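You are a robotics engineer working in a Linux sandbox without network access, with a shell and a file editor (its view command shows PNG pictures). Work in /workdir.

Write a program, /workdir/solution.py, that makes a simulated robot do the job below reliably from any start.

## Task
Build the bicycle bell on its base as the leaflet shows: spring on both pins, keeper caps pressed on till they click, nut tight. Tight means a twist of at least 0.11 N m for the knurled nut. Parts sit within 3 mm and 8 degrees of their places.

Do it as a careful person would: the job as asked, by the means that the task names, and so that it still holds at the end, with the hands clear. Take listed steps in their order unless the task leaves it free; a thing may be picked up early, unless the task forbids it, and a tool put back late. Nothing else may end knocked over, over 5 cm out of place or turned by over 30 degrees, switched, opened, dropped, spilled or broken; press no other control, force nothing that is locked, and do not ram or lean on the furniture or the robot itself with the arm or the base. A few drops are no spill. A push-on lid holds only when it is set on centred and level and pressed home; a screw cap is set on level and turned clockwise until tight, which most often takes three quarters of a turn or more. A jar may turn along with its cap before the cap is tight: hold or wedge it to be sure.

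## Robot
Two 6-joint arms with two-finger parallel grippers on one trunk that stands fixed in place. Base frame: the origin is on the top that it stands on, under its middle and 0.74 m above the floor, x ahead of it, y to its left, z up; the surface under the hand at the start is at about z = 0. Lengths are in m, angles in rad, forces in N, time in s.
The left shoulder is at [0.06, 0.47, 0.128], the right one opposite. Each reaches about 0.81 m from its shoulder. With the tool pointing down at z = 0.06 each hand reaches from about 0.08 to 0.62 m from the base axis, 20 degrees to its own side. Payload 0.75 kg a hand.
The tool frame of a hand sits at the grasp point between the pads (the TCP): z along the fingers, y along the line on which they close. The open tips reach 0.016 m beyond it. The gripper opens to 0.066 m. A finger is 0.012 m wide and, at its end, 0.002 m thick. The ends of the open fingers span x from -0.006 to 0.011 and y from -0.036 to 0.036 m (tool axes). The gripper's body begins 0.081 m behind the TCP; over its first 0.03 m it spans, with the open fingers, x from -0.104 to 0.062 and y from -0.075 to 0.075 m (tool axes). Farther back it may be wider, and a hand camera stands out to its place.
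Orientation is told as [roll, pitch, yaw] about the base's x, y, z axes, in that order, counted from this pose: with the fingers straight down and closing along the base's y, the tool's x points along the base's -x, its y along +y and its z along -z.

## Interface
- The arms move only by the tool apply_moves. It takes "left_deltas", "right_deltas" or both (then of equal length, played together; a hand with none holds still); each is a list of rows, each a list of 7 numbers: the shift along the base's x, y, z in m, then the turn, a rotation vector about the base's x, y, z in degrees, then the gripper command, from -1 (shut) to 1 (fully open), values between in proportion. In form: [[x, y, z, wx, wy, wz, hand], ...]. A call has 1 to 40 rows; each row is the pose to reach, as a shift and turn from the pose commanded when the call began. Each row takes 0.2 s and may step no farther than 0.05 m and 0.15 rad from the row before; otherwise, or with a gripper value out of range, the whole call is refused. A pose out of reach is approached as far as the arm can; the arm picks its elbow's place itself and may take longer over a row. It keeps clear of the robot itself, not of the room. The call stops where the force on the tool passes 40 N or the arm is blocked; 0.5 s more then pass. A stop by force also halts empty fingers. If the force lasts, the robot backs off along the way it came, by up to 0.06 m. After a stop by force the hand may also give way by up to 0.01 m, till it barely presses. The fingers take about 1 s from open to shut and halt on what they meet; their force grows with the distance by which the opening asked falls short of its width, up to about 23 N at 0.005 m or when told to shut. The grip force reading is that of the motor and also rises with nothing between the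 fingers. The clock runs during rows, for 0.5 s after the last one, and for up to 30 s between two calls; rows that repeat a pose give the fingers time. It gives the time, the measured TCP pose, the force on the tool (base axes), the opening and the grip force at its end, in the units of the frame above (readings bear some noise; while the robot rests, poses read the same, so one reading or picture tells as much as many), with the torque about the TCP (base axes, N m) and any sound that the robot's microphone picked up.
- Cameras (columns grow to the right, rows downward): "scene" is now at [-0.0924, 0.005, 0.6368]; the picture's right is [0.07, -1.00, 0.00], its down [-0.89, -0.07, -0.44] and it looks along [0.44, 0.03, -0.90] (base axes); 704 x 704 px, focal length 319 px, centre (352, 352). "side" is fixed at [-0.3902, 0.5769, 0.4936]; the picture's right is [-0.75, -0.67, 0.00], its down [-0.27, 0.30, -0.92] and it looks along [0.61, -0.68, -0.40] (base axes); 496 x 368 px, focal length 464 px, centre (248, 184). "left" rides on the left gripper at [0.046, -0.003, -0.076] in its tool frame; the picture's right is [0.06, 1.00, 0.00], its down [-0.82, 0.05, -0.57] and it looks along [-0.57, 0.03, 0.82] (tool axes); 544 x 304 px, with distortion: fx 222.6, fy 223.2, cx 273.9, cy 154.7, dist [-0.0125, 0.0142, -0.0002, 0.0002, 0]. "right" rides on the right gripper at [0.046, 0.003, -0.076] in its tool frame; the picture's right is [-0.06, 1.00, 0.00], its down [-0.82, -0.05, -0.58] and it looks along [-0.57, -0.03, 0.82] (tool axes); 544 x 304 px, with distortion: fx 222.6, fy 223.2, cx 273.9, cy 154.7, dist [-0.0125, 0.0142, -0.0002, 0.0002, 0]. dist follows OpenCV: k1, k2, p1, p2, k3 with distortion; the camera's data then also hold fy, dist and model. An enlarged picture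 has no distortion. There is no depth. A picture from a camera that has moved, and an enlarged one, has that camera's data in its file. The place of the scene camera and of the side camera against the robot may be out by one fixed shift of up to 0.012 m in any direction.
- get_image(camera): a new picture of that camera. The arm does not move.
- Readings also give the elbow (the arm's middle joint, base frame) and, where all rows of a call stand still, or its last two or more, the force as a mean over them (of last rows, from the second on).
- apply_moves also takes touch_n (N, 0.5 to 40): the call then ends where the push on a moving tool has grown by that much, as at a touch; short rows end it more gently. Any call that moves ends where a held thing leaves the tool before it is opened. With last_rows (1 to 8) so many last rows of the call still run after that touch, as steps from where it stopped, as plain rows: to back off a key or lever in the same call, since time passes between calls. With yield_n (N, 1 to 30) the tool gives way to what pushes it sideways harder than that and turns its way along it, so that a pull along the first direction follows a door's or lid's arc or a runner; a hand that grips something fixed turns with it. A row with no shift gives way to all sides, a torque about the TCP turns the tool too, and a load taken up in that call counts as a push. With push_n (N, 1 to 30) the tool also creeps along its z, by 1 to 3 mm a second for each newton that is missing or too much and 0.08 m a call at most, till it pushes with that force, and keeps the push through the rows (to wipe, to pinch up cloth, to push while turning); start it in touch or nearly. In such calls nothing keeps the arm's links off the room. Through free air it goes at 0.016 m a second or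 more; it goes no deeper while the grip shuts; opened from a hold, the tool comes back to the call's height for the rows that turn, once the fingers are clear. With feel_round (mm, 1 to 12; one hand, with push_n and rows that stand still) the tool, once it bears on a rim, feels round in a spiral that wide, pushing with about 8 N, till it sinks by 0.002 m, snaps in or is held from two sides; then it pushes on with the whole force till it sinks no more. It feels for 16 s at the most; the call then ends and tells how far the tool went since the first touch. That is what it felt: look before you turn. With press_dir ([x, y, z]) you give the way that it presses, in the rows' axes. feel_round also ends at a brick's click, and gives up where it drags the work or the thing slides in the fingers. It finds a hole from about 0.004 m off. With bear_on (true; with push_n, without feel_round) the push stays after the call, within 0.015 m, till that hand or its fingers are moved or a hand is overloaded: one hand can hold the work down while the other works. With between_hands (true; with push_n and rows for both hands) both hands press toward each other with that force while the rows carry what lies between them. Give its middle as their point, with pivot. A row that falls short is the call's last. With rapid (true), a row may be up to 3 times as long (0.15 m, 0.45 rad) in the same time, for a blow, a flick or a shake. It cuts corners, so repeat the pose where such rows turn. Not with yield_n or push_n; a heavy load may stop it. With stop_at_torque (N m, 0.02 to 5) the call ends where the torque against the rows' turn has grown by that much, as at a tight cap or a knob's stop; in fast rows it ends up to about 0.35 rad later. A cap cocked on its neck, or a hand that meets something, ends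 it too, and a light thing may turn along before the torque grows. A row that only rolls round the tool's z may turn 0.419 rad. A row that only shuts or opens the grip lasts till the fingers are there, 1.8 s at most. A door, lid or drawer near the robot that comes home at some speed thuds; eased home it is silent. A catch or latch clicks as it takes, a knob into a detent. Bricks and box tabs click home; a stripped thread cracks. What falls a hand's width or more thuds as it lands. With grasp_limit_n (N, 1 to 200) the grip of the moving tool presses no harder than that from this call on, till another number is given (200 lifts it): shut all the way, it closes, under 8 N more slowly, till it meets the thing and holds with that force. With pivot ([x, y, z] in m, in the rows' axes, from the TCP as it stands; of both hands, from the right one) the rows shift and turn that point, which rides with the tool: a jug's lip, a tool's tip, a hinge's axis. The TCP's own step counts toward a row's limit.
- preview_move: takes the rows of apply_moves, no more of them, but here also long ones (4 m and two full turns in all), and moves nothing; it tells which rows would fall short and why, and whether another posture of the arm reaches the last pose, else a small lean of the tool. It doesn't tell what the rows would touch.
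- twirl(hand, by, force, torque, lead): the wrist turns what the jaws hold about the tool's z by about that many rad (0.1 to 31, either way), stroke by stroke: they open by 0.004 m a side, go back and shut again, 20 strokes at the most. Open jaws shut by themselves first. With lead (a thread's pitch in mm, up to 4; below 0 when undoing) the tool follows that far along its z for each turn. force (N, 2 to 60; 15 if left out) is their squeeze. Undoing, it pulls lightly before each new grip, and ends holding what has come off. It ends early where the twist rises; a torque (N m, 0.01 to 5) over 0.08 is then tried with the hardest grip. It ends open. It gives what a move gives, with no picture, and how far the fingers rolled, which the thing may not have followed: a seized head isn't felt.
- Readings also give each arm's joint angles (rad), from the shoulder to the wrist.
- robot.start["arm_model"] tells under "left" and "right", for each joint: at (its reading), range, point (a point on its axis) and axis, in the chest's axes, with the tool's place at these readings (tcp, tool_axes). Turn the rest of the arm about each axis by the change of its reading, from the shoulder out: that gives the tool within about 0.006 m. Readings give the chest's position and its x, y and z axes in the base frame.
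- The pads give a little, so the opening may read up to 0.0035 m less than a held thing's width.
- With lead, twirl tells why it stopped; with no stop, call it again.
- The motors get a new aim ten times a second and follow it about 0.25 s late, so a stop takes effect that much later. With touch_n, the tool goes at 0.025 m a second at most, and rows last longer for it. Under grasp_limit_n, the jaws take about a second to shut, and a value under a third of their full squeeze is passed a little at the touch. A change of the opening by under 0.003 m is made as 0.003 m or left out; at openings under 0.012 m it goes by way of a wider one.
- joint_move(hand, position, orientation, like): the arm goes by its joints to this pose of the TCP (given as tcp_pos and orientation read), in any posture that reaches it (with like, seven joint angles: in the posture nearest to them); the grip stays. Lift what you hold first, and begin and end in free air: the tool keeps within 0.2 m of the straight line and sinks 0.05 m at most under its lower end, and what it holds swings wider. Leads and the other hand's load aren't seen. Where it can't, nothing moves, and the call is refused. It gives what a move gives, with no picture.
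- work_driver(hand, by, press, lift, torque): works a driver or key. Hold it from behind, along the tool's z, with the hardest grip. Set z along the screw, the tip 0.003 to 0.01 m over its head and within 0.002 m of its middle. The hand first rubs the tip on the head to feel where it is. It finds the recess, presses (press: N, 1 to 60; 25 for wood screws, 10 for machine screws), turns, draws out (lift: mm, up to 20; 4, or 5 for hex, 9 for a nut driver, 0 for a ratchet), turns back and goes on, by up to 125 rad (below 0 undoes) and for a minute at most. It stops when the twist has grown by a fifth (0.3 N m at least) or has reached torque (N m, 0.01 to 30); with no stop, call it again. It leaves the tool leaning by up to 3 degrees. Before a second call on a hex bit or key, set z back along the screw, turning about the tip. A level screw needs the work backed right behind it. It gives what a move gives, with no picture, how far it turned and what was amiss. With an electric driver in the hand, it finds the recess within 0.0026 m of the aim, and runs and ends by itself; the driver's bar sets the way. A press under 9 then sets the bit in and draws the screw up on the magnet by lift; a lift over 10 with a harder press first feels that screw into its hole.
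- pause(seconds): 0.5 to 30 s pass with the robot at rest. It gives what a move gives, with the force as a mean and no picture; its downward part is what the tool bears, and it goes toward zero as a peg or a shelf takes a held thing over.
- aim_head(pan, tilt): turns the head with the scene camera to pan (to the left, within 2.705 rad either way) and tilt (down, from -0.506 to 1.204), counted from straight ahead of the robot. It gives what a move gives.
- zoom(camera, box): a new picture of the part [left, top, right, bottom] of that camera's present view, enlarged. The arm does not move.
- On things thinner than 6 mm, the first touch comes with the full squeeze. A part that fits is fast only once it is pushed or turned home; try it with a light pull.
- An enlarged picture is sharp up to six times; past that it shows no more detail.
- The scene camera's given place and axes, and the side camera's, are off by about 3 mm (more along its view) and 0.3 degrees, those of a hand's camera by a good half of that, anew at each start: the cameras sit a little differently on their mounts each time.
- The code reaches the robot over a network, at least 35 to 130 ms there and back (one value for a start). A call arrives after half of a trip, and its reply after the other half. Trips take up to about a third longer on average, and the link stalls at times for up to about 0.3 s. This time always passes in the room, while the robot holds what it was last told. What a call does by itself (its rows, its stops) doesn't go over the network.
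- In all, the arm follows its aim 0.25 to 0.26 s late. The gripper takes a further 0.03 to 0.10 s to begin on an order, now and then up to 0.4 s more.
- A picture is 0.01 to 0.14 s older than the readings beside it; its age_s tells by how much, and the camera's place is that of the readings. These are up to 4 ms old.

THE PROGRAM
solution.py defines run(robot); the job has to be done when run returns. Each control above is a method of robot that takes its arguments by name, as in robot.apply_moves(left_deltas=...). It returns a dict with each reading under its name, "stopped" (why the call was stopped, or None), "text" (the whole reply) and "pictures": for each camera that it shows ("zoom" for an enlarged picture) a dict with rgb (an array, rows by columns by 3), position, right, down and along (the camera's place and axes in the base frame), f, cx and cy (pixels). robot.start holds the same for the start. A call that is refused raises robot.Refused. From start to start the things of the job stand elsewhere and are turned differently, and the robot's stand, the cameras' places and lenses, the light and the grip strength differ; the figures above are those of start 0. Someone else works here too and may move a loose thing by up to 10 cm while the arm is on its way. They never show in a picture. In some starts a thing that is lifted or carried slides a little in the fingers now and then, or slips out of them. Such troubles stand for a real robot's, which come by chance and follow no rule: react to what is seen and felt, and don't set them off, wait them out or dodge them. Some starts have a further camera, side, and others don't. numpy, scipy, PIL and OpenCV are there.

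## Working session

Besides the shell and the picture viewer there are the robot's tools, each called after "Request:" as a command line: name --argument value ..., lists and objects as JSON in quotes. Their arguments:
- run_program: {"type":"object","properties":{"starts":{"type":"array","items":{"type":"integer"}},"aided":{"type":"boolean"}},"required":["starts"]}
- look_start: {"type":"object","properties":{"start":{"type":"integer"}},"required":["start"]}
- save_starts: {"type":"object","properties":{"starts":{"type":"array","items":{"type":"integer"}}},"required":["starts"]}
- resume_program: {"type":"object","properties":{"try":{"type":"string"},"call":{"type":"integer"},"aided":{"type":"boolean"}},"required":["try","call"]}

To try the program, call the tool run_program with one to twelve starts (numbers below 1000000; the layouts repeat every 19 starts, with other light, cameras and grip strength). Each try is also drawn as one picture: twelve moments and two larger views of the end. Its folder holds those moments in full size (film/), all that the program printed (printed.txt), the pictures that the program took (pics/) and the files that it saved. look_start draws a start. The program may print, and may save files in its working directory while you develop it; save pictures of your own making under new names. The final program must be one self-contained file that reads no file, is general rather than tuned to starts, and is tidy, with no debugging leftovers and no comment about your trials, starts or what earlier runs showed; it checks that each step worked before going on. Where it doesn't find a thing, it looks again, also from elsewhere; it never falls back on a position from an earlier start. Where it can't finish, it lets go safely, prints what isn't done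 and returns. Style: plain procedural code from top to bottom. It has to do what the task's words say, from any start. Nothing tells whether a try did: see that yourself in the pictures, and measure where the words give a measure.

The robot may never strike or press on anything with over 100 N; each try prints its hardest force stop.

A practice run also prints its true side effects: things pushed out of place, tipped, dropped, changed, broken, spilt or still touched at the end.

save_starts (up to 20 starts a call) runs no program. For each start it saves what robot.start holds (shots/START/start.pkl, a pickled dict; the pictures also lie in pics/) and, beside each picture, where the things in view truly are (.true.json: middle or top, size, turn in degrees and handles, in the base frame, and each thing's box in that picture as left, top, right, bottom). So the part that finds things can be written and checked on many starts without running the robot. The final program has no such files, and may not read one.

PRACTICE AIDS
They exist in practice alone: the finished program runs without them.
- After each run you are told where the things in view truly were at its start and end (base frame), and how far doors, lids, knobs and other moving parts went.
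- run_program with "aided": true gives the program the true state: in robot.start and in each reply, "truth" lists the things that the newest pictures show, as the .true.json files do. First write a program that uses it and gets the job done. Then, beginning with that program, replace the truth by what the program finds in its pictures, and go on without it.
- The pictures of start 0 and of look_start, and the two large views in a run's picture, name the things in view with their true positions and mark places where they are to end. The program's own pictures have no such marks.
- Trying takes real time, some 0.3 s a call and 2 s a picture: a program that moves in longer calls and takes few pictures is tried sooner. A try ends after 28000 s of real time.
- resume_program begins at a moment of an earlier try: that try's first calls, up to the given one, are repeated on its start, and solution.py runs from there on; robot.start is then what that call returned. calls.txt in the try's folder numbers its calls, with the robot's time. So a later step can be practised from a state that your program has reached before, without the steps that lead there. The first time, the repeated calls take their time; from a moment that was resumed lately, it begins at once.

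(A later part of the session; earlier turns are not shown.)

Request:
run_program --starts '[112,113,114,115,116,117,118,119,120,121,122,123]'

```text
start 112: the program ran to its end; ended at 1143 s after 1080 calls; force stops 0; side effects: none; picture: runs/046_start112/film.png
truly, at the start (base frame, m): thumb lever middle [0.272, 0.23, 0.032], turned -105.0 degrees; return spring middle [0.254, 0.134, 0.025], turned -105.0 degrees; step gear middle [0.189, 0.259, 0.027], turned -105.0 degrees; bell rotor middle [0.363, 0.435, 0.013], turned -142.0 degrees; striker ring middle [0.207, -0.06, 0.025], turned -107.0 degrees; striker ring middle [0.19, -0.112, 0.025], turned -107.0 degrees; bell dome middle [0.073, -0.224, 0.018], turned -124.0 degrees; keeper cap middle [0.175, -0.16, 0.024], turned -107.0 degrees; keeper cap middle [0.162, -0.203, 0.024], turned -107.0 degrees; knurled nut middle [0.353, 0.023, 0.013], turned 37.0 degrees; dome board middle [0.238, -0.143, 0.013], turned -107.0 degrees; gear board middle [0.224, 0.194, 0.016], turned -105.0 degrees; leaflet middle [0.568, 0.165, 0.133], turned -109.0 degrees
truly, at the end (base frame, m): thumb lever middle [0.311, 0.12, 0.087], turned -90.0 degrees; return spring middle [0.302, 0.089, 0.081], turned 86.0 degrees; step gear middle [0.341, 0.09, 0.082], turned -89.0 degrees; bell rotor middle [0.32, 0.09, 0.091], turned 88.0 degrees; bell dome middle [0.32, 0.09, 0.106], turned -2.0 degrees; knurled nut middle [0.32, 0.09, 0.13], turned -174.0 degrees; gear board middle [0.224, 0.194, 0.016], turned -105.0 degrees; dome board middle [0.239, -0.143, 0.013], turned -108.0 degrees
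The bell is built.

start 113: the program ran to its end; ended at 1006 s after 1012 calls; force stops 0; side effects: none; picture: runs/046_start113/film.png
truly, at the start (base frame, m): thumb lever middle [0.269, 0.217, 0.032], turned -118.0 degrees; return spring middle [0.23, 0.127, 0.025], turned -118.0 degrees; step gear middle [0.195, 0.265, 0.027], turned -118.0 degrees; bell rotor middle [0.141, -0.071, 0.013], turned -170.0 degrees; striker ring middle [0.062, -0.16, 0.025], turned -100.0 degrees; striker ring middle [0.052, -0.214, 0.025], turned -100.0 degrees; bell dome middle [0.247, -0.11, 0.018], turned 92.0 degrees; keeper cap middle [0.043, -0.264, 0.024], turned -100.0 degrees; keeper cap middle [0.035, -0.308, 0.024], turned -100.0 degrees; knurled nut middle [0.153, -0.338, 0.021], turned -91.0 degrees; leaflet middle [0.496, 0.025, 0.133], turned -96.0 degrees; gear board middle [0.213, 0.193, 0.016], turned -118.0 degrees; dome board middle [0.103, -0.239, 0.013], turned -100.0 degrees
truly, at the end (base frame, m): thumb lever middle [0.161, 0.071, 0.087], turned -89.0 degrees; return spring middle [0.152, 0.039, 0.081], turned 86.0 degrees; step gear middle [0.191, 0.04, 0.082], turned -90.0 degrees; bell rotor middle [0.17, 0.04, 0.091], turned -88.0 degrees; striker ring middle [0.171, 0.018, 0.093], turned -64.0 degrees; striker ring middle [0.169, 0.06, 0.093], turned 27.0 degrees; bell dome middle [0.17, 0.039, 0.106], turned 125.0 degrees; keeper cap middle [0.171, 0.019, 0.1], turned 131.0 degrees; keeper cap middle [0.169, 0.061, 0.1], turned 50.0 degrees; knurled nut middle [0.17, 0.04, 0.13], turned 7.0 degrees; dome board middle [0.103, -0.239, 0.013], turned -100.0 degrees; gear board middle [0.214, 0.192, 0.016], turned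 -118.0 degrees; stock pack middle [0.572, -0.52, 0.03], turned -98.0 degrees
Trouble with the nut: what was taken for it is something else
The bell is built.

start 114: the program ran to its end; ended at 1037 s after 955 calls; force stops 0; side effects: none; picture: runs/046_start114/film.png
truly, at the start (base frame, m): thumb lever middle [0.169, 0.236, 0.032], turned -110.0 degrees; return spring middle [0.142, 0.142, 0.025], turned -110.0 degrees; step gear middle [0.088, 0.273, 0.027], turned -110.0 degrees; bell rotor middle [0.1, -0.017, 0.013], turned -52.0 degrees; striker ring middle [0.156, -0.121, 0.025], turned -83.0 degrees; striker ring middle [0.162, -0.176, 0.025], turned -83.0 degrees; bell dome middle [0.323, 0.123, 0.018], turned -9.0 degrees; keeper cap middle [0.168, -0.226, 0.024], turned -83.0 degrees; keeper cap middle [0.174, -0.27, 0.024], turned -83.0 degrees; knurled nut middle [0.376, -0.183, 0.007], turned 66.0 degrees; dome board middle [0.219, -0.184, 0.013], turned -83.0 degrees; leaflet middle [0.525, -0.019, 0.133], turned -83.0 degrees; gear board middle [0.117, 0.204, 0.016], turned -110.0 degrees
truly, at the end (base frame, m): thumb lever middle [0.211, 0.121, 0.087], turned -91.0 degrees; return spring middle [0.201, 0.09, 0.081], turned 86.0 degrees; step gear middle [0.241, 0.09, 0.082], turned -90.0 degrees; bell rotor middle [0.22, 0.09, 0.091], turned -91.0 degrees; striker ring middle [0.221, 0.112, 0.093], turned 65.0 degrees; bell dome middle [0.22, 0.09, 0.106], turned 40.0 degrees; knurled nut middle [0.22, 0.09, 0.13], turned -34.0 degrees; dome board middle [0.219, -0.184, 0.013], turned -83.0 degrees; gear board middle [0.117, 0.204, 0.016], turned -110.0 degrees; stock pack middle [0.622, -0.47, 0.03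], turned -98.0 degrees
The bell is built.

start 115: the program ran to its end; ended at 1054 s after 1013 calls; force stops 0; side effects: none; picture: runs/046_start115/film.png
truly, at the start (base frame, m): thumb lever middle [0.282, 0.262, 0.032], turned -93.0 degrees; return spring middle [0.283, 0.164, 0.025], turned -93.0 degrees; step gear middle [0.194, 0.275, 0.027], turned -93.0 degrees; bell rotor middle [0.345, 0.164, 0.014], turned 32.0 degrees; striker ring middle [0.224, -0.167, 0.025], turned -93.0 degrees; striker ring middle [0.222, -0.222, 0.025], turned -93.0 degrees; bell dome middle [0.377, 0.04, 0.021], turned -176.0 degrees; keeper cap middle [0.22, -0.272, 0.024], turned -93.0 degrees; keeper cap middle [0.218, -0.317, 0.024], turned -93.0 degrees; knurled nut middle [0.241, -0.015, 0.007], turned 176.0 degrees; gear board middle [0.241, 0.217, 0.016], turned -93.0 degrees; dome board middle [0.276, -0.24, 0.013], turned -93.0 degrees; leaflet middle [0.615, 0.144, 0.133], turned -81.0 degrees
truly, at the end (base frame, m): thumb lever middle [0.311, 0.071, 0.087], turned -91.0 degrees; return spring middle [0.301, 0.04, 0.081], turned 86.0 degrees; step gear middle [0.34, 0.04, 0.082], turned -90.0 degrees; bell rotor middle [0.32, 0.04, 0.091], turned -92.0 degrees; striker ring middle [0.32, 0.062, 0.093], turned 138.0 degrees; bell dome middle [0.32, 0.04, 0.106], turned -87.0 degrees; knurled nut middle [0.32, 0.04, 0.13], turned 137.0 degrees; dome board middle [0.276, -0.24, 0.013], turned -93.0 degrees; gear board middle [0.241, 0.217, 0.016], turned -93.0 degrees
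The bell is built.

start 116: the program ran to its end; ended at 1349 s after 1243 calls; force stops 0; side effects: none; picture: runs/046_start116/film.png
truly, at the start (base frame, m): thumb lever middle [0.385, 0.35, 0.032], turned -116.0 degrees; return spring middle [0.348, 0.259, 0.025], turned -116.0 degrees; step gear middle [0.309, 0.395, 0.027], turned -116.0 degrees; bell rotor middle [0.313, 0.199, 0.014], turned -132.0 degrees; striker ring middle [0.292, -0.083, 0.025], turned -89.0 degrees; striker ring middle [0.293, -0.138, 0.025], turned -89.0 degrees; bell dome middle [0.332, -0.322, 0.018], turned 95.0 degrees; keeper cap middle [0.294, -0.188, 0.024], turned -89.0 degrees; keeper cap middle [0.295, -0.233, 0.024], turned -89.0 degrees; knurled nut middle [0.236, -0.016, 0.007], turned -32.0 degrees; dome board middle [0.349, -0.153, 0.013], turned -89.0 degrees; gear board middle [0.33, 0.324, 0.016], turned -116.0 degrees; leaflet middle [0.592, 0.075, 0.133], turned -89.0 degrees
truly, at the end (base frame, m): thumb lever middle [0.311, 0.121, 0.087], turned -92.0 degrees; return spring middle [0.302, 0.089, 0.081], turned -93.0 degrees; step gear middle [0.34, 0.09, 0.082], turned -89.0 degrees; bell rotor middle [0.32, 0.09, 0.091], turned -88.0 degrees; striker ring middle [0.32, 0.111, 0.093], turned -137.0 degrees; striker ring middle [0.32, 0.07, 0.093], turned 136.0 degrees; bell dome middle [0.32, 0.09, 0.106], turned -70.0 degrees; keeper cap middle [0.319, 0.111, 0.1], turned 136.0 degrees; keeper cap middle [0.32, 0.069, 0.1], turned 143.0 degrees; knurled nut middle [0.32, 0.09, 0.13], turned -58.0 degrees; gear board middle [0.33, 0.324, 0.016], turned -116.0 degrees; dome board middle [0.349, -0.152, 0.013], turned -89.0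 degrees
Trouble with the rotor: it does not go onto its pin
Trouble with the nut: it was not at its place
Trouble with the nut: what was taken for it is something else
The bell is built.

start 117: the program ran to its end; ended at 1290 s after 1134 calls; force stops 0; side effects: none; picture: runs/046_start117/film.png
truly, at the start (base frame, m): thumb lever middle [0.198, 0.261, 0.032], turned -63.0 degrees; return spring middle [0.249, 0.177, 0.025], turned -63.0 degrees; step gear middle [0.117, 0.227, 0.027], turned -63.0 degrees; bell rotor middle [0.311, -0.015, 0.013], turned 2.0 degrees; striker ring middle [0.137, -0.156, 0.025], turned -94.0 degrees; striker ring middle [0.133, -0.211, 0.025], turned -94.0 degrees; bell dome middle [0.302, -0.341, 0.025], turned -130.0 degrees; keeper cap middle [0.129, -0.26, 0.024], turned -94.0 degrees; keeper cap middle [0.126, -0.305, 0.024], turned -94.0 degrees; knurled nut middle [0.073, -0.033, 0.007], turned 12.0 degrees; leaflet middle [0.494, 0.0, 0.133], turned -78.0 degrees; dome board middle [0.187, -0.23, 0.013], turned -94.0 degrees; gear board middle [0.186, 0.201, 0.016], turned -63.0 degrees
truly, at the end (base frame, m): thumb lever middle [0.161, 0.071, 0.087], turned -90.0 degrees; return spring middle [0.151, 0.039, 0.081], turned -95.0 degrees; step gear middle [0.19, 0.04, 0.082], turned -90.0 degrees; bell rotor middle [0.17, 0.04, 0.091], turned -92.0 degrees; striker ring middle [0.17, 0.061, 0.093], turned 121.0 degrees; striker ring middle [0.169, 0.019, 0.093], turned -67.0 degrees; bell dome middle [0.17, 0.04, 0.106], turned -178.0 degrees; knurled nut middle [0.17, 0.04, 0.13], turned -67.0 degrees; dome board middle [0.187, -0.23, 0.013], turned -94.0 degrees; gear board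 middle [0.187, 0.2, 0.016], turned -63.0 degrees; stock pack middle [0.572, -0.52, 0.03], turned -98.0 degrees
Trouble with the spring: stopped in row 6 (left hand): the held thing left the tool; the commanded pose is now the measured one
The bell is built.

start 118: the program ran to its end; ended at 1086 s after 1060 calls; force stops 0; side effects: none; picture: runs/046_start118/film.png
truly, at the start (base frame, m): thumb lever middle [0.311, 0.153, 0.032], turned -85.0 degrees; return spring middle [0.327, 0.057, 0.025], turned -85.0 degrees; step gear middle [0.223, 0.152, 0.027], turned -85.0 degrees; bell rotor middle [0.161, -0.21, 0.013], turned 136.0 degrees; striker ring middle [0.294, -0.287, 0.025], turned -88.0 degrees; striker ring middle [0.296, -0.342, 0.025], turned -88.0 degrees; bell dome middle [0.411, -0.207, 0.024], turned -89.0 degrees; keeper cap middle [0.298, -0.392, 0.024], turned -88.0 degrees; keeper cap middle [0.299, -0.436, 0.024], turned -88.0 degrees; knurled nut middle [0.296, -0.225, 0.007], turned -161.0 degrees; dome board middle [0.352, -0.355, 0.013], turned -88.0 degrees; leaflet middle [0.613, -0.14, 0.133], turned -96.0 degrees
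truly, at the end (base frame, m): thumb lever middle [0.261, -0.079, 0.087], turned -91.0 degrees; step gear middle [0.29, -0.11, 0.082], turned -90.0 degrees; bell rotor middle [0.27, -0.11, 0.091], turned -87.0 degrees; striker ring middle [0.271, -0.131, 0.093], turned -67.0 degrees; striker ring middle [0.268, -0.089, 0.093], turned -42.0 degrees; bell dome middle [0.27, -0.109, 0.106], turned -137.0 degrees; keeper cap middle [0.271, -0.131, 0.1], turned -38.0 degrees; keeper cap middle [0.269, -0.09, 0.1], turned -46.0 degrees; knurled nut middle [0.27, -0.11, 0.13], turned -81.0 degrees; dome board middle [0.352, -0.355, 0.013], turned -88.0 degrees; gear board middle [0.278, 0.102, 0.016], turned -85.0 degrees
The bell is built.

start 119: the program ran to its end; ended at 1183 s after 1177 calls; force stops 0; side effects: none; picture: runs/046_start119/film.png
truly, at the start (base frame, m): thumb lever middle [0.162, 0.212, 0.032], turned -88.0 degrees; return spring middle [0.172, 0.115, 0.025], turned -88.0 degrees; step gear middle [0.074, 0.217, 0.027], turned -88.0 degrees; bell rotor middle [0.136, 0.037, 0.014], turned -72.0 degrees; striker ring middle [0.18, -0.198, 0.025], turned -55.0 degrees; striker ring middle [0.211, -0.243, 0.025], turned -55.0 degrees; bell dome middle [0.35, -0.207, 0.032], turned -140.0 degrees; keeper cap middle [0.24, -0.284, 0.024], turned -55.0 degrees; keeper cap middle [0.265, -0.321, 0.024], turned -55.0 degrees; knurled nut middle [0.133, -0.02, 0.007], turned 89.0 degrees; dome board middle [0.265, -0.224, 0.013], turned -55.0 degrees; leaflet middle [0.547, 0.124, 0.133], turned -90.0 degrees
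truly, at the end (base frame, m): thumb lever middle [0.211, 0.071, 0.087], turned -89.0 degrees; return spring middle [0.201, 0.04, 0.081], turned 84.0 degrees; step gear middle [0.241, 0.04, 0.082], turned -8.0 degrees; bell rotor middle [0.22, 0.04, 0.091], turned 93.0 degrees; bell dome middle [0.22, 0.039, 0.106], turned -100.0 degrees; knurled nut middle [0.22, 0.04, 0.13], turned 144.0 degrees; dome board middle [0.265, -0.224, 0.013], turned -55.0 degrees; gear board middle [0.126, 0.164, 0.016], turned -89.0 degrees; stock pack middle [0.622, -0.52, 0.03], turned -98.0 degrees
Trouble with the gear: it does not go onto its pin
The bell is built.

start 120: the program ran to its end; ended at 1090 s after 1049 calls; force stops 0; side effects: none; picture: runs/046_start120/film.png
truly, at the start (base frame, m): thumb lever middle [0.273, 0.304, 0.032], turned -57.0 degrees; return spring middle [0.332, 0.227, 0.025], turned -57.0 degrees; step gear middle [0.195, 0.262, 0.027], turned -57.0 degrees; bell rotor middle [0.256, 0.119, 0.027], turned -111.0 degrees; striker ring middle [0.197, -0.189, 0.025], turned -78.0 degrees; striker ring middle [0.209, -0.242, 0.025], turned -78.0 degrees; bell dome middle [0.411, -0.034, 0.018], turned 180.0 degrees; keeper cap middle [0.22, -0.291, 0.024], turned -78.0 degrees; keeper cap middle [0.229, -0.335, 0.024], turned -78.0 degrees; knurled nut middle [0.144, 0.004, 0.007], turned 24.0 degrees; gear board middle [0.267, 0.244, 0.016], turned -57.0 degrees; leaflet middle [0.592, 0.067, 0.133], turned -85.0 degrees; dome board middle [0.266, -0.245, 0.013], turned -78.0 degrees
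truly, at the end (base frame, m): thumb lever middle [0.261, 0.07, 0.087], turned -88.0 degrees; return spring middle [0.252, 0.039, 0.081], turned -95.0 degrees; step gear middle [0.291, 0.04, 0.082], turned -90.0 degrees; bell rotor middle [0.27, 0.04, 0.091], turned -87.0 degrees; striker ring middle [0.271, 0.018, 0.093], turned 159.0 degrees; striker ring middle [0.269, 0.06, 0.093], turned 163.0 degrees; bell dome middle [0.27, 0.04, 0.106], turned -180.0 degrees; keeper cap middle [0.271, 0.019, 0.1], turned 174.0 degrees; keeper cap middle [0.269, 0.06, 0.1], turned 168.0 degrees; knurled nut middle [0.27, 0.04, 0.13], turned 88.0 degrees; dome board middle [0.266, -0.245, 0.013], turned -78.0 degrees; gear board middle [0.268, 0.243, 0.016], turned -57.0 degrees
Trouble with the nut: stopped in row 5 (left hand): the held thing left the tool; the commanded pose is now the measured one
Trouble with the nut: stopped in row 1 (left hand): the held thing left the tool; the commanded pose is now the measured one
Trouble with the nut: stopped in row 1 (left hand): the held thing left the tool; the commanded pose is now the measured one
The bell is built.

start 121: the program ran to its end; ended at 1078 s after 974 calls; force stops 0; side effects: none; picture: runs/046_start121/film.png
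truly, at the start (base frame, m): thumb lever middle [0.114, 0.264, 0.032], turned -81.0 degrees; return spring middle [0.137, 0.169, 0.025], turned -81.0 degrees; step gear middle [0.026, 0.257, 0.027], turned -81.0 degrees; bell rotor middle [0.104, -0.004, 0.013], turned 136.0 degrees; striker ring middle [0.148, -0.084, 0.025], turned -90.0 degrees; striker ring middle [0.148, -0.139, 0.025], turned -90.0 degrees; bell dome middle [0.242, -0.298, 0.018], turned -157.0 degrees; knurled nut middle [0.131, -0.299, 0.007], turned 143.0 degrees; leaflet middle [0.425, 0.22, 0.133], turned -80.0 degrees; dome board middle [0.203, -0.153, 0.013], turned -90.0 degrees; gear board middle [0.084, 0.211, 0.016], turned -81.0 degrees
truly, at the end (base frame, m): thumb lever middle [0.161, 0.12, 0.087], turned -89.0 degrees; return spring middle [0.152, 0.089, 0.081], turned -95.0 degrees; step gear middle [0.191, 0.09, 0.082], turned -90.0 degrees; bell rotor middle [0.17, 0.09, 0.091], turned -91.0 degrees; bell dome middle [0.17, 0.09, 0.106], turned 80.0 degrees; knurled nut middle [0.17, 0.09, 0.13], turned 87.0 degrees; leaflet middle [0.425, 0.22, 0.133], turned -80.0 degrees; stock pack middle [0.572, -0.47, 0.03], turned -98.0 degrees; gear board middle [0.084, 0.211, 0.016], turned -81.0 degrees; dome board middle [0.203, -0.153, 0.013], turned -90.0 degrees
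The bell is built.

start 122: the program ran to its end; ended at 468 s after 322 calls; force stops 0; side effects: bl nut is still touched; bl nut does not stay where it was left; picture: runs/046_start122/film.png
truly, at the start (base frame, m): thumb lever middle [0.206, -0.214, 0.032], turned 86.0 degrees; return spring middle [0.205, -0.117, 0.025], turned 86.0 degrees; step gear middle [0.293, -0.227, 0.027], turned 86.0 degrees; bell rotor middle [0.312, -0.09, 0.027], turned 136.0 degrees; striker ring middle [0.239, 0.114, 0.025], turned 75.0 degrees; striker ring middle [0.253, 0.167, 0.025], turned 75.0 degrees; bell dome middle [0.343, 0.182, 0.018], turned -159.0 degrees; keeper cap middle [0.266, 0.215, 0.024], turned 75.0 degrees; keeper cap middle [0.278, 0.259, 0.024], turned 75.0 degrees; knurled nut middle [0.066, -0.037, 0.007], turned -174.0 degrees; gear board middle [0.247, -0.169, 0.016], turned 86.0 degrees; dome board middle [0.204, 0.196, 0.013], turned 75.0 degrees
truly, at the end (base frame, m): thumb lever middle [0.206, -0.214, 0.032], turned 86.0 degrees; return spring middle [0.205, -0.117, 0.025], turned 86.0 degrees; step gear middle [0.293, -0.227, 0.027], turned 86.0 degrees; bell rotor middle [0.312, -0.09, 0.027], turned 136.0 degrees; striker ring middle [0.239, 0.114, 0.025], turned 75.0 degrees; striker ring middle [0.253, 0.167, 0.025], turned 75.0 degrees; bell dome middle [0.343, 0.182, 0.018], turned -159.0 degrees; keeper cap middle [0.266, 0.215, 0.024], turned 75.0 degrees; keeper cap middle [0.278, 0.259, 0.024], turned 75.0 degrees; knurled nut middle [0.325, 0.042, 0.689], turned 139.0 degrees; dome board middle [0.204, 0.196, 0.013], turned 75.0 degrees
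Trouble with the nut: it lay too near the mast
Trouble with the nut: it found no way there; nothing moved
Trouble with the nut: it found no way there; nothing moved
Trouble with the nut: it found no way there; nothing moved
Trouble with the nut: it found no way there; nothing moved
Trouble with the nut: it found no way there; nothing moved
Trouble with the nut: it found no way there; nothing moved
Trouble with the nut: it found no way there; nothing moved
Trouble with the lever: it found no way there; nothing moved
Trouble with the lever: it found no way there; nothing moved
Trouble with the lever: it found no way there; nothing moved
Trouble with the lever: it found no way there; nothing moved
Trouble with the lever: it found no way there; nothing moved
Trouble with the lever: it found no way there; nothing moved
Trouble with the lever: it found no way there; nothing moved
Trouble with the lever: it found no way there; nothing moved
Trouble with the lever: it found no way there; nothing moved
Trouble with the lever: it found no way there; nothing moved
Trouble with the lever: it found no way there; nothing moved
Trouble with the lever: it found no way there; nothing moved
Trouble with the lever: it found no way there; nothing moved
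Trouble with the lever: it found no way there; nothing moved
Trouble with the lever: it found no way there; nothing moved
Trouble with the lever: it found no way there; nothing moved
Trouble with the lever: it found no way there; nothing moved
Trouble with the lever: it found no way there; nothing moved
Trouble with the lever: it found no way there; nothing moved
Trouble with the lever: it found no way there; nothing moved
Trouble with the lever: it found no way there; nothing moved
Trouble with the lever: it found no way there; nothing moved
Trouble with the lever: it found no way there; nothing moved
Trouble with the lever: it found no way there; nothing moved
Trouble with the arms: it found no way there; nothing moved
Trouble with the arms: it found no way there; nothing moved
Trouble with the arms: it found no way there; nothing moved
Not done: lever, spring, gear, rotor, first ring, second ring, first cap, second cap, dome, nut

start 123: the program ran to its end; ended at 1068 s after 1028 calls; force stops 0; side effects: none; picture: runs/046_start123/film.png
truly, at the start (base frame, m): thumb lever middle [0.264, 0.142, 0.032], turned -120.0 degrees; return spring middle [0.221, 0.054, 0.025], turned -120.0 degrees; step gear middle [0.192, 0.192, 0.027], turned -120.0 degrees; bell rotor middle [0.327, 0.068, 0.008], turned 86.0 degrees; striker ring middle [0.276, -0.223, 0.025], turned -84.0 degrees; striker ring middle [0.281, -0.278, 0.025], turned -84.0 degrees; bell dome middle [0.413, -0.062, 0.018], turned 169.0 degrees; keeper cap middle [0.286, -0.327, 0.024], turned -84.0 degrees; keeper cap middle [0.291, -0.372, 0.024], turned -84.0 degrees; knurled nut middle [0.174, -0.291, 0.007], turned -175.0 degrees; dome board middle [0.338,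 -0.287, 0.013], turned -84.0 degrees; gear board middle [0.208, 0.12, 0.016], turned -120.0 degrees; leaflet middle [0.603, -0.092, 0.133], turned -96.0 degrees
truly, at the end (base frame, m): thumb lever middle [0.261, -0.029, 0.087], turned -91.0 degrees; return spring middle [0.252, -0.06, 0.081], turned 85.0 degrees; step gear middle [0.29, -0.06, 0.082], turned -89.0 degrees; bell rotor middle [0.27, -0.06, 0.091], turned 92.0 degrees; striker ring middle [0.27, -0.039, 0.093], turned -39.0 degrees; striker ring middle [0.27, -0.081, 0.093], turned -20.0 degrees; bell dome middle [0.27, -0.06, 0.106], turned -93.0 degrees; keeper cap middle [0.269, -0.039, 0.1], turned -27.0 degrees; knurled nut middle [0.27, -0.06, 0.13], turned 137.0 degrees; dome board middle [0.338, -0.287, 0.013], turned -84.0 degrees; gear board middle [0.208, 0.12, 0.016], turned -120.0 degrees
The bell is built.
```

```bash
cd /workdir; cp dev/final_046.py dev/safety_046.py; ls runs/046_start122; tail -75 runs/046_start122/calls.txt | cut -c1-260 | head -60
```

```text
calls.txt
film
film.png
pics
printed.txt
solution.py
214 275.2 s joint_move
215 276.5 s apply_moves
216 280.9 s joint_move
217 281.7 s joint_move
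218 282.5 s joint_move
219 283.3 s joint_move
220 284.1 s joint_move
221 284.9 s joint_move
222 285.7 s joint_move
223 286.5 s joint_move
224 287.3 s joint_move
225 288.1 s joint_move
226 288.9 s joint_move
227 290.1 s apply_moves
228 294.5 s joint_move
229 295.3 s joint_move
230 296.1 s joint_move
231 296.9 s joint_move
232 298.1 s apply_moves
233 298.9 s joint_move
234 299.7 s joint_move
235 300.5 s joint_move
236 301.3 s joint_move
237 302.1 s joint_move
238 302.9 s joint_move
239 303.8 s joint_move
240 304.6 s joint_move
241 305.9 s apply_moves
242 311.3 s apply_moves
243 312.1 s joint_move
244 312.9 s joint_move
245 313.7 s joint_move
246 314.5 s joint_move
247 315.3 s joint_move
248 316.1 s joint_move
249 317.0 s joint_move
250 318.4 s apply_moves
251 324.0 s apply_moves
252 325.2 s apply_moves
253 333.6 s apply_moves
254 334.9 s apply_moves
255 340.3 s apply_moves
256 345.5 s apply_moves
257 351.1 s apply_moves
258 356.4 s apply_moves
259 361.5 s apply_moves
260 366.8 s apply_moves
261 372.3 s apply_moves
262 377.6 s apply_moves
263 382.8 s apply_moves
264 388.3 s apply_moves
265 393.7 s apply_moves
266 399.1 s apply_moves
267 404.4 s apply_moves
268 409.8 s apply_moves
269 415.3 s apply_moves
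270 420.9 s apply_moves
271 426.3 s apply_moves
272 431.8 s apply_moves
273 437.1 s apply_moves
```

View /workdir/runs/046_start122/film.png

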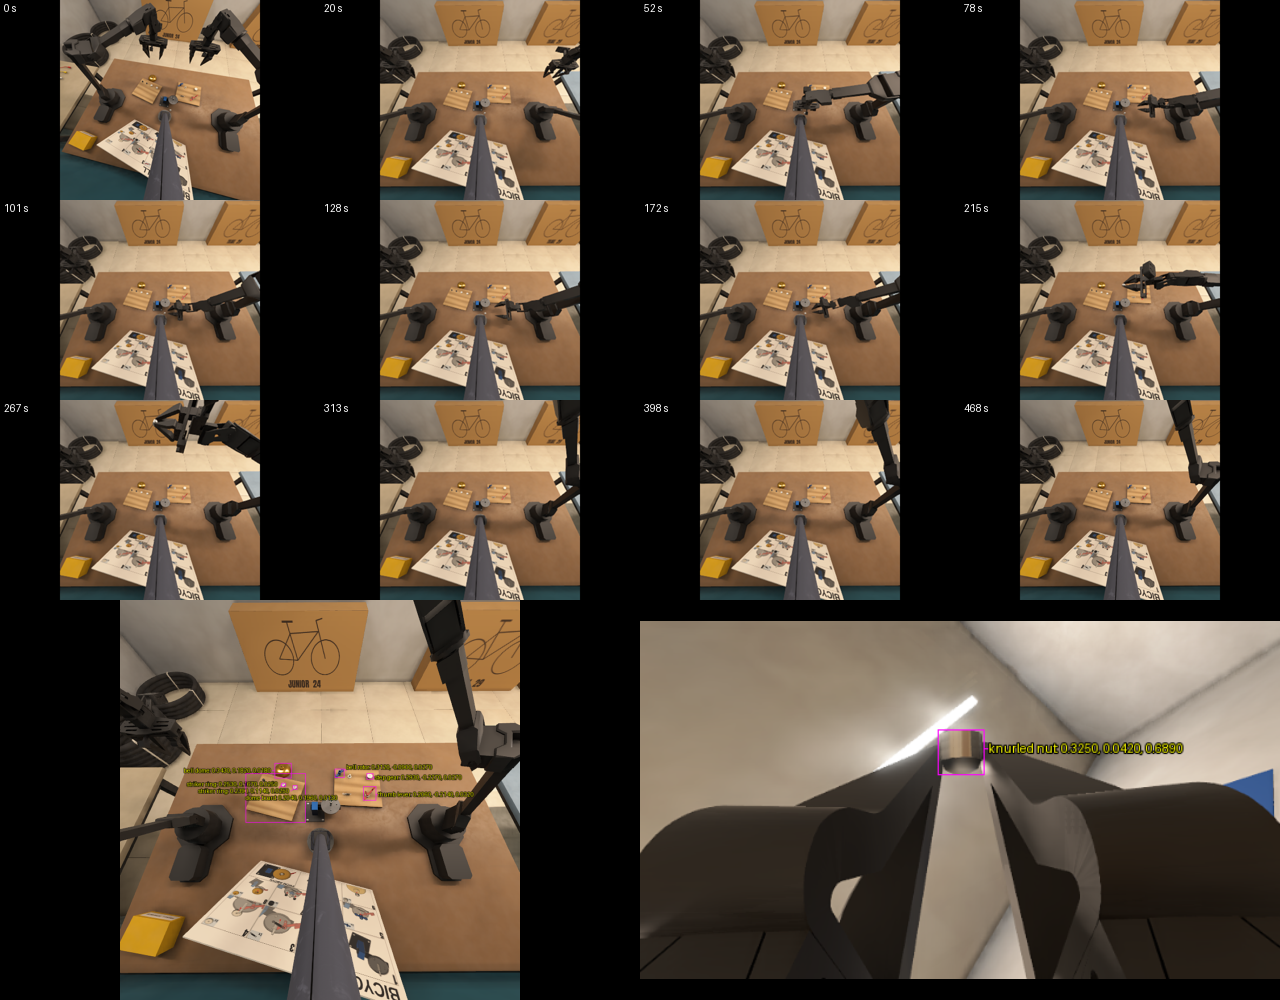

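```bash
cd /workdir; ls; cmp solution.py dev/final_046.py && echo same; wc -l solution.py src/*.py; ls runs | tail -30
```

```text
dev
pics
runs
shots
solution.py
src
start0
same
  2792 solution.py
    31 src/00_head.py
   237 src/10_geom.py
   254 src/20_shapes.py
   171 src/30_fit.py
   273 src/40_arm.py
   182 src/50_clear.py
   421 src/60_see.py
   332 src/70_plan.py
   621 src/80_act.py
   306 src/90_run.py
  5620 total
041_start4
041_start8
041_start9
042_start4
043_start100
043_start101
043_start102
043_start103
043_start104
043_start105
043_start106
043_start107
043_start108
043_start109
043_start110
043_start111
044_start102
045_start102
046_start112
046_start113
046_start114
046_start115
046_start116
046_start117
046_start118
046_start119
046_start120
046_start121
046_start122
046_start123
```

```bash
cd /workdir; cat src/50_clear.py
```

```text
# ---------------------------------------------------------------- keeping clear

# Boxes in the grip frame around the rail, the hand's camera, the motor with its bracket, and the wrist.
BODY = np.array([[[-26, -77, -114], [23, 77, -86]], [[-43, -14, -114], [61, 14, -86]],
                 [[-116, -27, -154], [30, 27, -106]], [[-42, -38, -230], [36, 38, -114]]]) * MM
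BODY_CORNERS = np.array([corner for low, high in BODY for corner in itertools.product(*zip(low, high))])
ARM_RADIUS = 0.05
MAST_FOOT = 0.053


def robot_shape(hands):
    """The mast and the arms' feet."""
    shape = new_shape(20)
    add_lathe(shape, 0, 0, [(MAST_FOOT / MM, 0), (MAST_FOOT / MM, 40)])
    add_prism(shape, box(-27, 29, -26, 26), 40, 85)
    add_solid(shape, np.r_[round_points(2, 0, 15, 85, 12), round_points(-118, 0, 15, 460, 12)])
    for hand in hands:
        x, y = hand["shoulder"][:2] / MM
        add_lathe(shape, x, y, [(118, 0), (118, 20), (90, 20), (90, 160)])
        add_prism(shape, box(x - 220, x, y - 75, y + 75), 0, 80)
    return finish(shape)


def obstacles(placed):
    """Joins shapes, given with their frames, to one set of surface points and one of solids."""
    points, planes = [], []
    for shape, frame in placed:
        for solid in shape["solids"]:
            points.append(carry(frame, solid["skin"]))
            normals = solid["planes"][:, :3] @ frame[:3, :3].T
            planes.append(np.c_[normals, solid["planes"][:, 3] - normals @ frame[:3, 3]])
    starts = np.cumsum([0] + [len(item) for item in planes[:-1]])
    return dict(points=np.concatenate(points), planes=np.concatenate(planes), starts=starts)


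def room_for(blocks, points):
    """For each point, its distance from the nearest solid or from the table, rather too small than too large."""
    beyond = points @ blocks["planes"][:, :3].T + blocks["planes"][:, 3]
    return np.minimum(np.maximum.reduceat(beyond, blocks["starts"], axis=1).min(1), points[:, 2])


def clearance(blocks, frame, opening):
    """The room around the fingers, and the room around the rest of the hand, at a grip frame."""
    local = carry(inverse(frame), blocks["points"])
    local = np.r_[local[np.linalg.norm(local + 0.1 * UP, axis=1) < 0.2], [[0, 0, 1]]]
    x, y, back = local[:, 0], np.abs(local[:, 1]) - opening / 2, -local[:, 2]
    near, far, outer = (np.interp(back, [-0.01, 0.04, 0.056], np.array(sizes) * MM)
                        for sizes in ([2.8, 13.3, 24], [1.2, 19.7, 31], [-2.4, 18.6, 27]))
    finger = np.maximum.reduce([-back, back - 0.09, 0.1 * back - y,
                                0.92 * (y - outer), 0.98 * (x - near), 0.94 * (-x - far)])
    body = np.linalg.norm(np.maximum(BODY[:, :1] - local, local - BODY[:, 1:]).clip(0), axis=2)
    tips = np.r_[finger_corners(opening, -1, 0), finger_corners(opening, 1, 0)] * MM
    room = room_for(blocks, carry(frame, np.r_[tips, BODY_CORNERS]))
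    return min(finger.min(), room[:8].min()), min(body.min(), room[8:].min())


def arm_clearance(blocks, hand, angles):
    _, elbow, wrist = arm_pose(hand, angles)
    return room_for(blocks, np.linspace(wrist, elbow, 6)).min() - ARM_RADIUS


def within_limits(hand, angles):
    return np.clip(angles, hand["limits"][:, 0] + 0.07, hand["limits"][:, 1] - 0.07)


def moved(hand, angles, shift):
    """The posture with the tool shifted, and drawn in as far as the reach asks."""
    frame = shifted(arm_pose(hand, angles)[0], shift)
    while arm_angles(hand, frame)[2] < 0.6 and norm(frame[:2, 3] - hand["shoulder"][:2]) > 0.1:
        frame[:2, 3] -= 0.01 * unit(frame[:2, 3] - hand["shoulder"][:2])
    return within_limits(hand, arm_angles(hand, frame, angles[4]))


def along_route(stops, step):
    """Postures along straight lines between the stops, at most step (rad) apart, and closer near both ends."""
    marks = np.r_[0, np.cumsum(np.abs(np.diff(stops, axis=0)).max(1) + 1e-6)]
    shares = np.linspace(0, 1, int(1.5 * marks[-1] / step) + 3)
    shares = shares * shares * (3 - 2 * shares)
    return np.array([np.interp(shares * marks[-1], marks, column) for column in np.transpose(stops)]).T


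def travel_room(blocks, hand, angles):
    frame = arm_pose(hand, angles)[0] @ pose(hand["tips"])
    room = min(*clearance(blocks, frame, hand["opening"]), arm_clearance(blocks, hand, angles))
    if hand["held"]:
        load = np.concatenate([solid["corners"][::3] for solid in hand["held"]["shape"]["solids"]])
        room = min(room, room_for(blocks, carry(frame @ hand["hold"], load)).min())
    return room


def cheapest(options, finish_cost, bound=math.inf):
    """The best of (cost, choice) options once finish_cost(choice) has added the rest of each cost."""
    best = bound, None
    for cost, choice in sorted(options, key=lambda item: item[0]):
        if cost >= best[0]:
            break
        rest, result = finish_cost(choice)
        if cost + rest < best[0]:
            best = cost + rest, result
    return best if best[1] is not None else (math.inf, None)


def length_of(first, second):
    return np.abs((second - first) * [1, 1, 1, 0.5, 0.5, 0.35]).max()


def danger(blocks, hand, angles):
    """How bad a posture is on the way: near to something or, with a load, needlessly high."""
    lofty = max(0, arm_pose(hand, angles)[0][2, 3] - 0.17) if hand["held"] else 0
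    return math.exp((0.032 - travel_room(blocks, hand, angles)) / 0.007) + 20 * lofty


def risk(blocks, hand, first, second, step=0.04):
    """The length of the way between two postures, with each bit counted the more, the nearer it comes to something."""
    length = length_of(first, second)
    postures = np.linspace(first, second, int(length / step) + 2)
    return length * (1 + np.mean([danger(blocks, hand, angles) for angles in (postures[1:] + postures[:-1]) / 2]))


def ways_out(blocks, hand, angles):
    """The best few postures in the open that lie straight up or back from this one, each with its risk."""
    frame, found = arm_pose(hand, angles)[0], []
    back, inward = -frame[:3, 2], unit((hand["shoulder"] - frame[:3, 3]) * [1, 1, 0])
    ways = [UP] + ([back, back + UP] if back[2] < 0.98 else [])
    if travel_room(blocks, hand, angles) < 0.025:
        ways += [UP + 0.6 * turn(UP * angle) @ inward for angle in np.arange(4) * np.pi / 2]
    for way in ways:
        for distance in (0.02, 0.05, 0.1, 0.17):
            end = moved(hand, angles, distance * unit(way))
            cost = risk(blocks, hand, angles, end, 0.025)
            found.append((cost + 0.2 * danger(blocks, hand, end), cost, end))
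    return [item[1:] for item in sorted(found, key=lambda item: item[0])[:3]]


def plan_route(blocks, hand, start, goal):
    """The stops of the least risky way between two postures."""
    def finish_cost(stops):
        legs = list(zip(stops, stops[1:]))
        return sum(risk(blocks, hand, *leg) - length_of(*leg) for leg in legs), [start, *stops, goal]

    options, exits, entries = [], ways_out(blocks, hand, start), ways_out(blocks, hand, goal)
    for (out_cost, first), (in_cost, last) in itertools.product(exits, entries):
        middle = (first + last) / 2
        level = UP * max(0, arm_pose(hand, last)[0][2, 3] - arm_pose(hand, first)[0][2, 3])
        for between in ([], [moved(hand, first, level)], [moved(hand, middle, 0.08 * UP)],
                        [moved(hand, first, 0.12 * UP), moved(hand, last, 0.12 * UP)]):
            stops = [first, *between, last]
            options.append((out_cost + in_cost + sum(map(length_of, stops, stops[1:])) + 0.1 * len(stops), stops))
    return cheapest(options, finish_cost)[1]


def travel(blocks, hand, frame):
    """Takes the fingertips to a frame in free air."""
    goal = within_limits(hand, arm_angles(hand, as_read(hand, frame)))
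    route = plan_route(blocks, hand, angles_now(hand, hand["read"]), goal)
    trace_route(blocks, hand, route)
    hand["retreat"] = None
    commands, reach = [], norm(hand["read"][:2, 3] - hand["shoulder"][:2])
    postures = along_route(route, 0.12)
    for share, angles in zip(np.linspace(0, 1, len(postures)), postures):
        tool = arm_pose(hand, angles)[0]
        sag = 0.085 * (norm(tool[:2, 3] - hand["shoulder"][:2]) - reach)
        lead = hand["lead"] * (1 - share * np.array([1, 1, 0, 1, 1, 1])) + [0, 0, sag, 0, 0, 0]
        commands.append(nudged(tool, lead))
    hand["lead"], hand["play"] = lead, np.zeros(3)
    # Where the wrist is nearly straight, a tool pose does not tell which way it is to bend on.
    straight = np.minimum(np.abs(postures[:-1, 4]), np.abs(postures[1:, 4])) < 0.2
    for near, group in itertools.groupby(zip(straight, commands[1:], postures[1:]), key=lambda item: item[0]):
        if near:
            for _, command, angles in group:
                by_joints(hand, pose(command[:3, 3], arm_pose(hand, angles)[0][:3, :3]), angles)
        else:
            rows = [command for _, command, _ in group]
            send(hand, rows + rows[-1:])
    hand["retreat"] = hand["read"][:3, 3]


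def park(blocks, hand):
    if not hand["parked"]:
        travel(blocks, hand, pose([*hand["shoulder"][:2] + [0.2, 0], 0.23], DOWN))
        hand["parked"] = True
```

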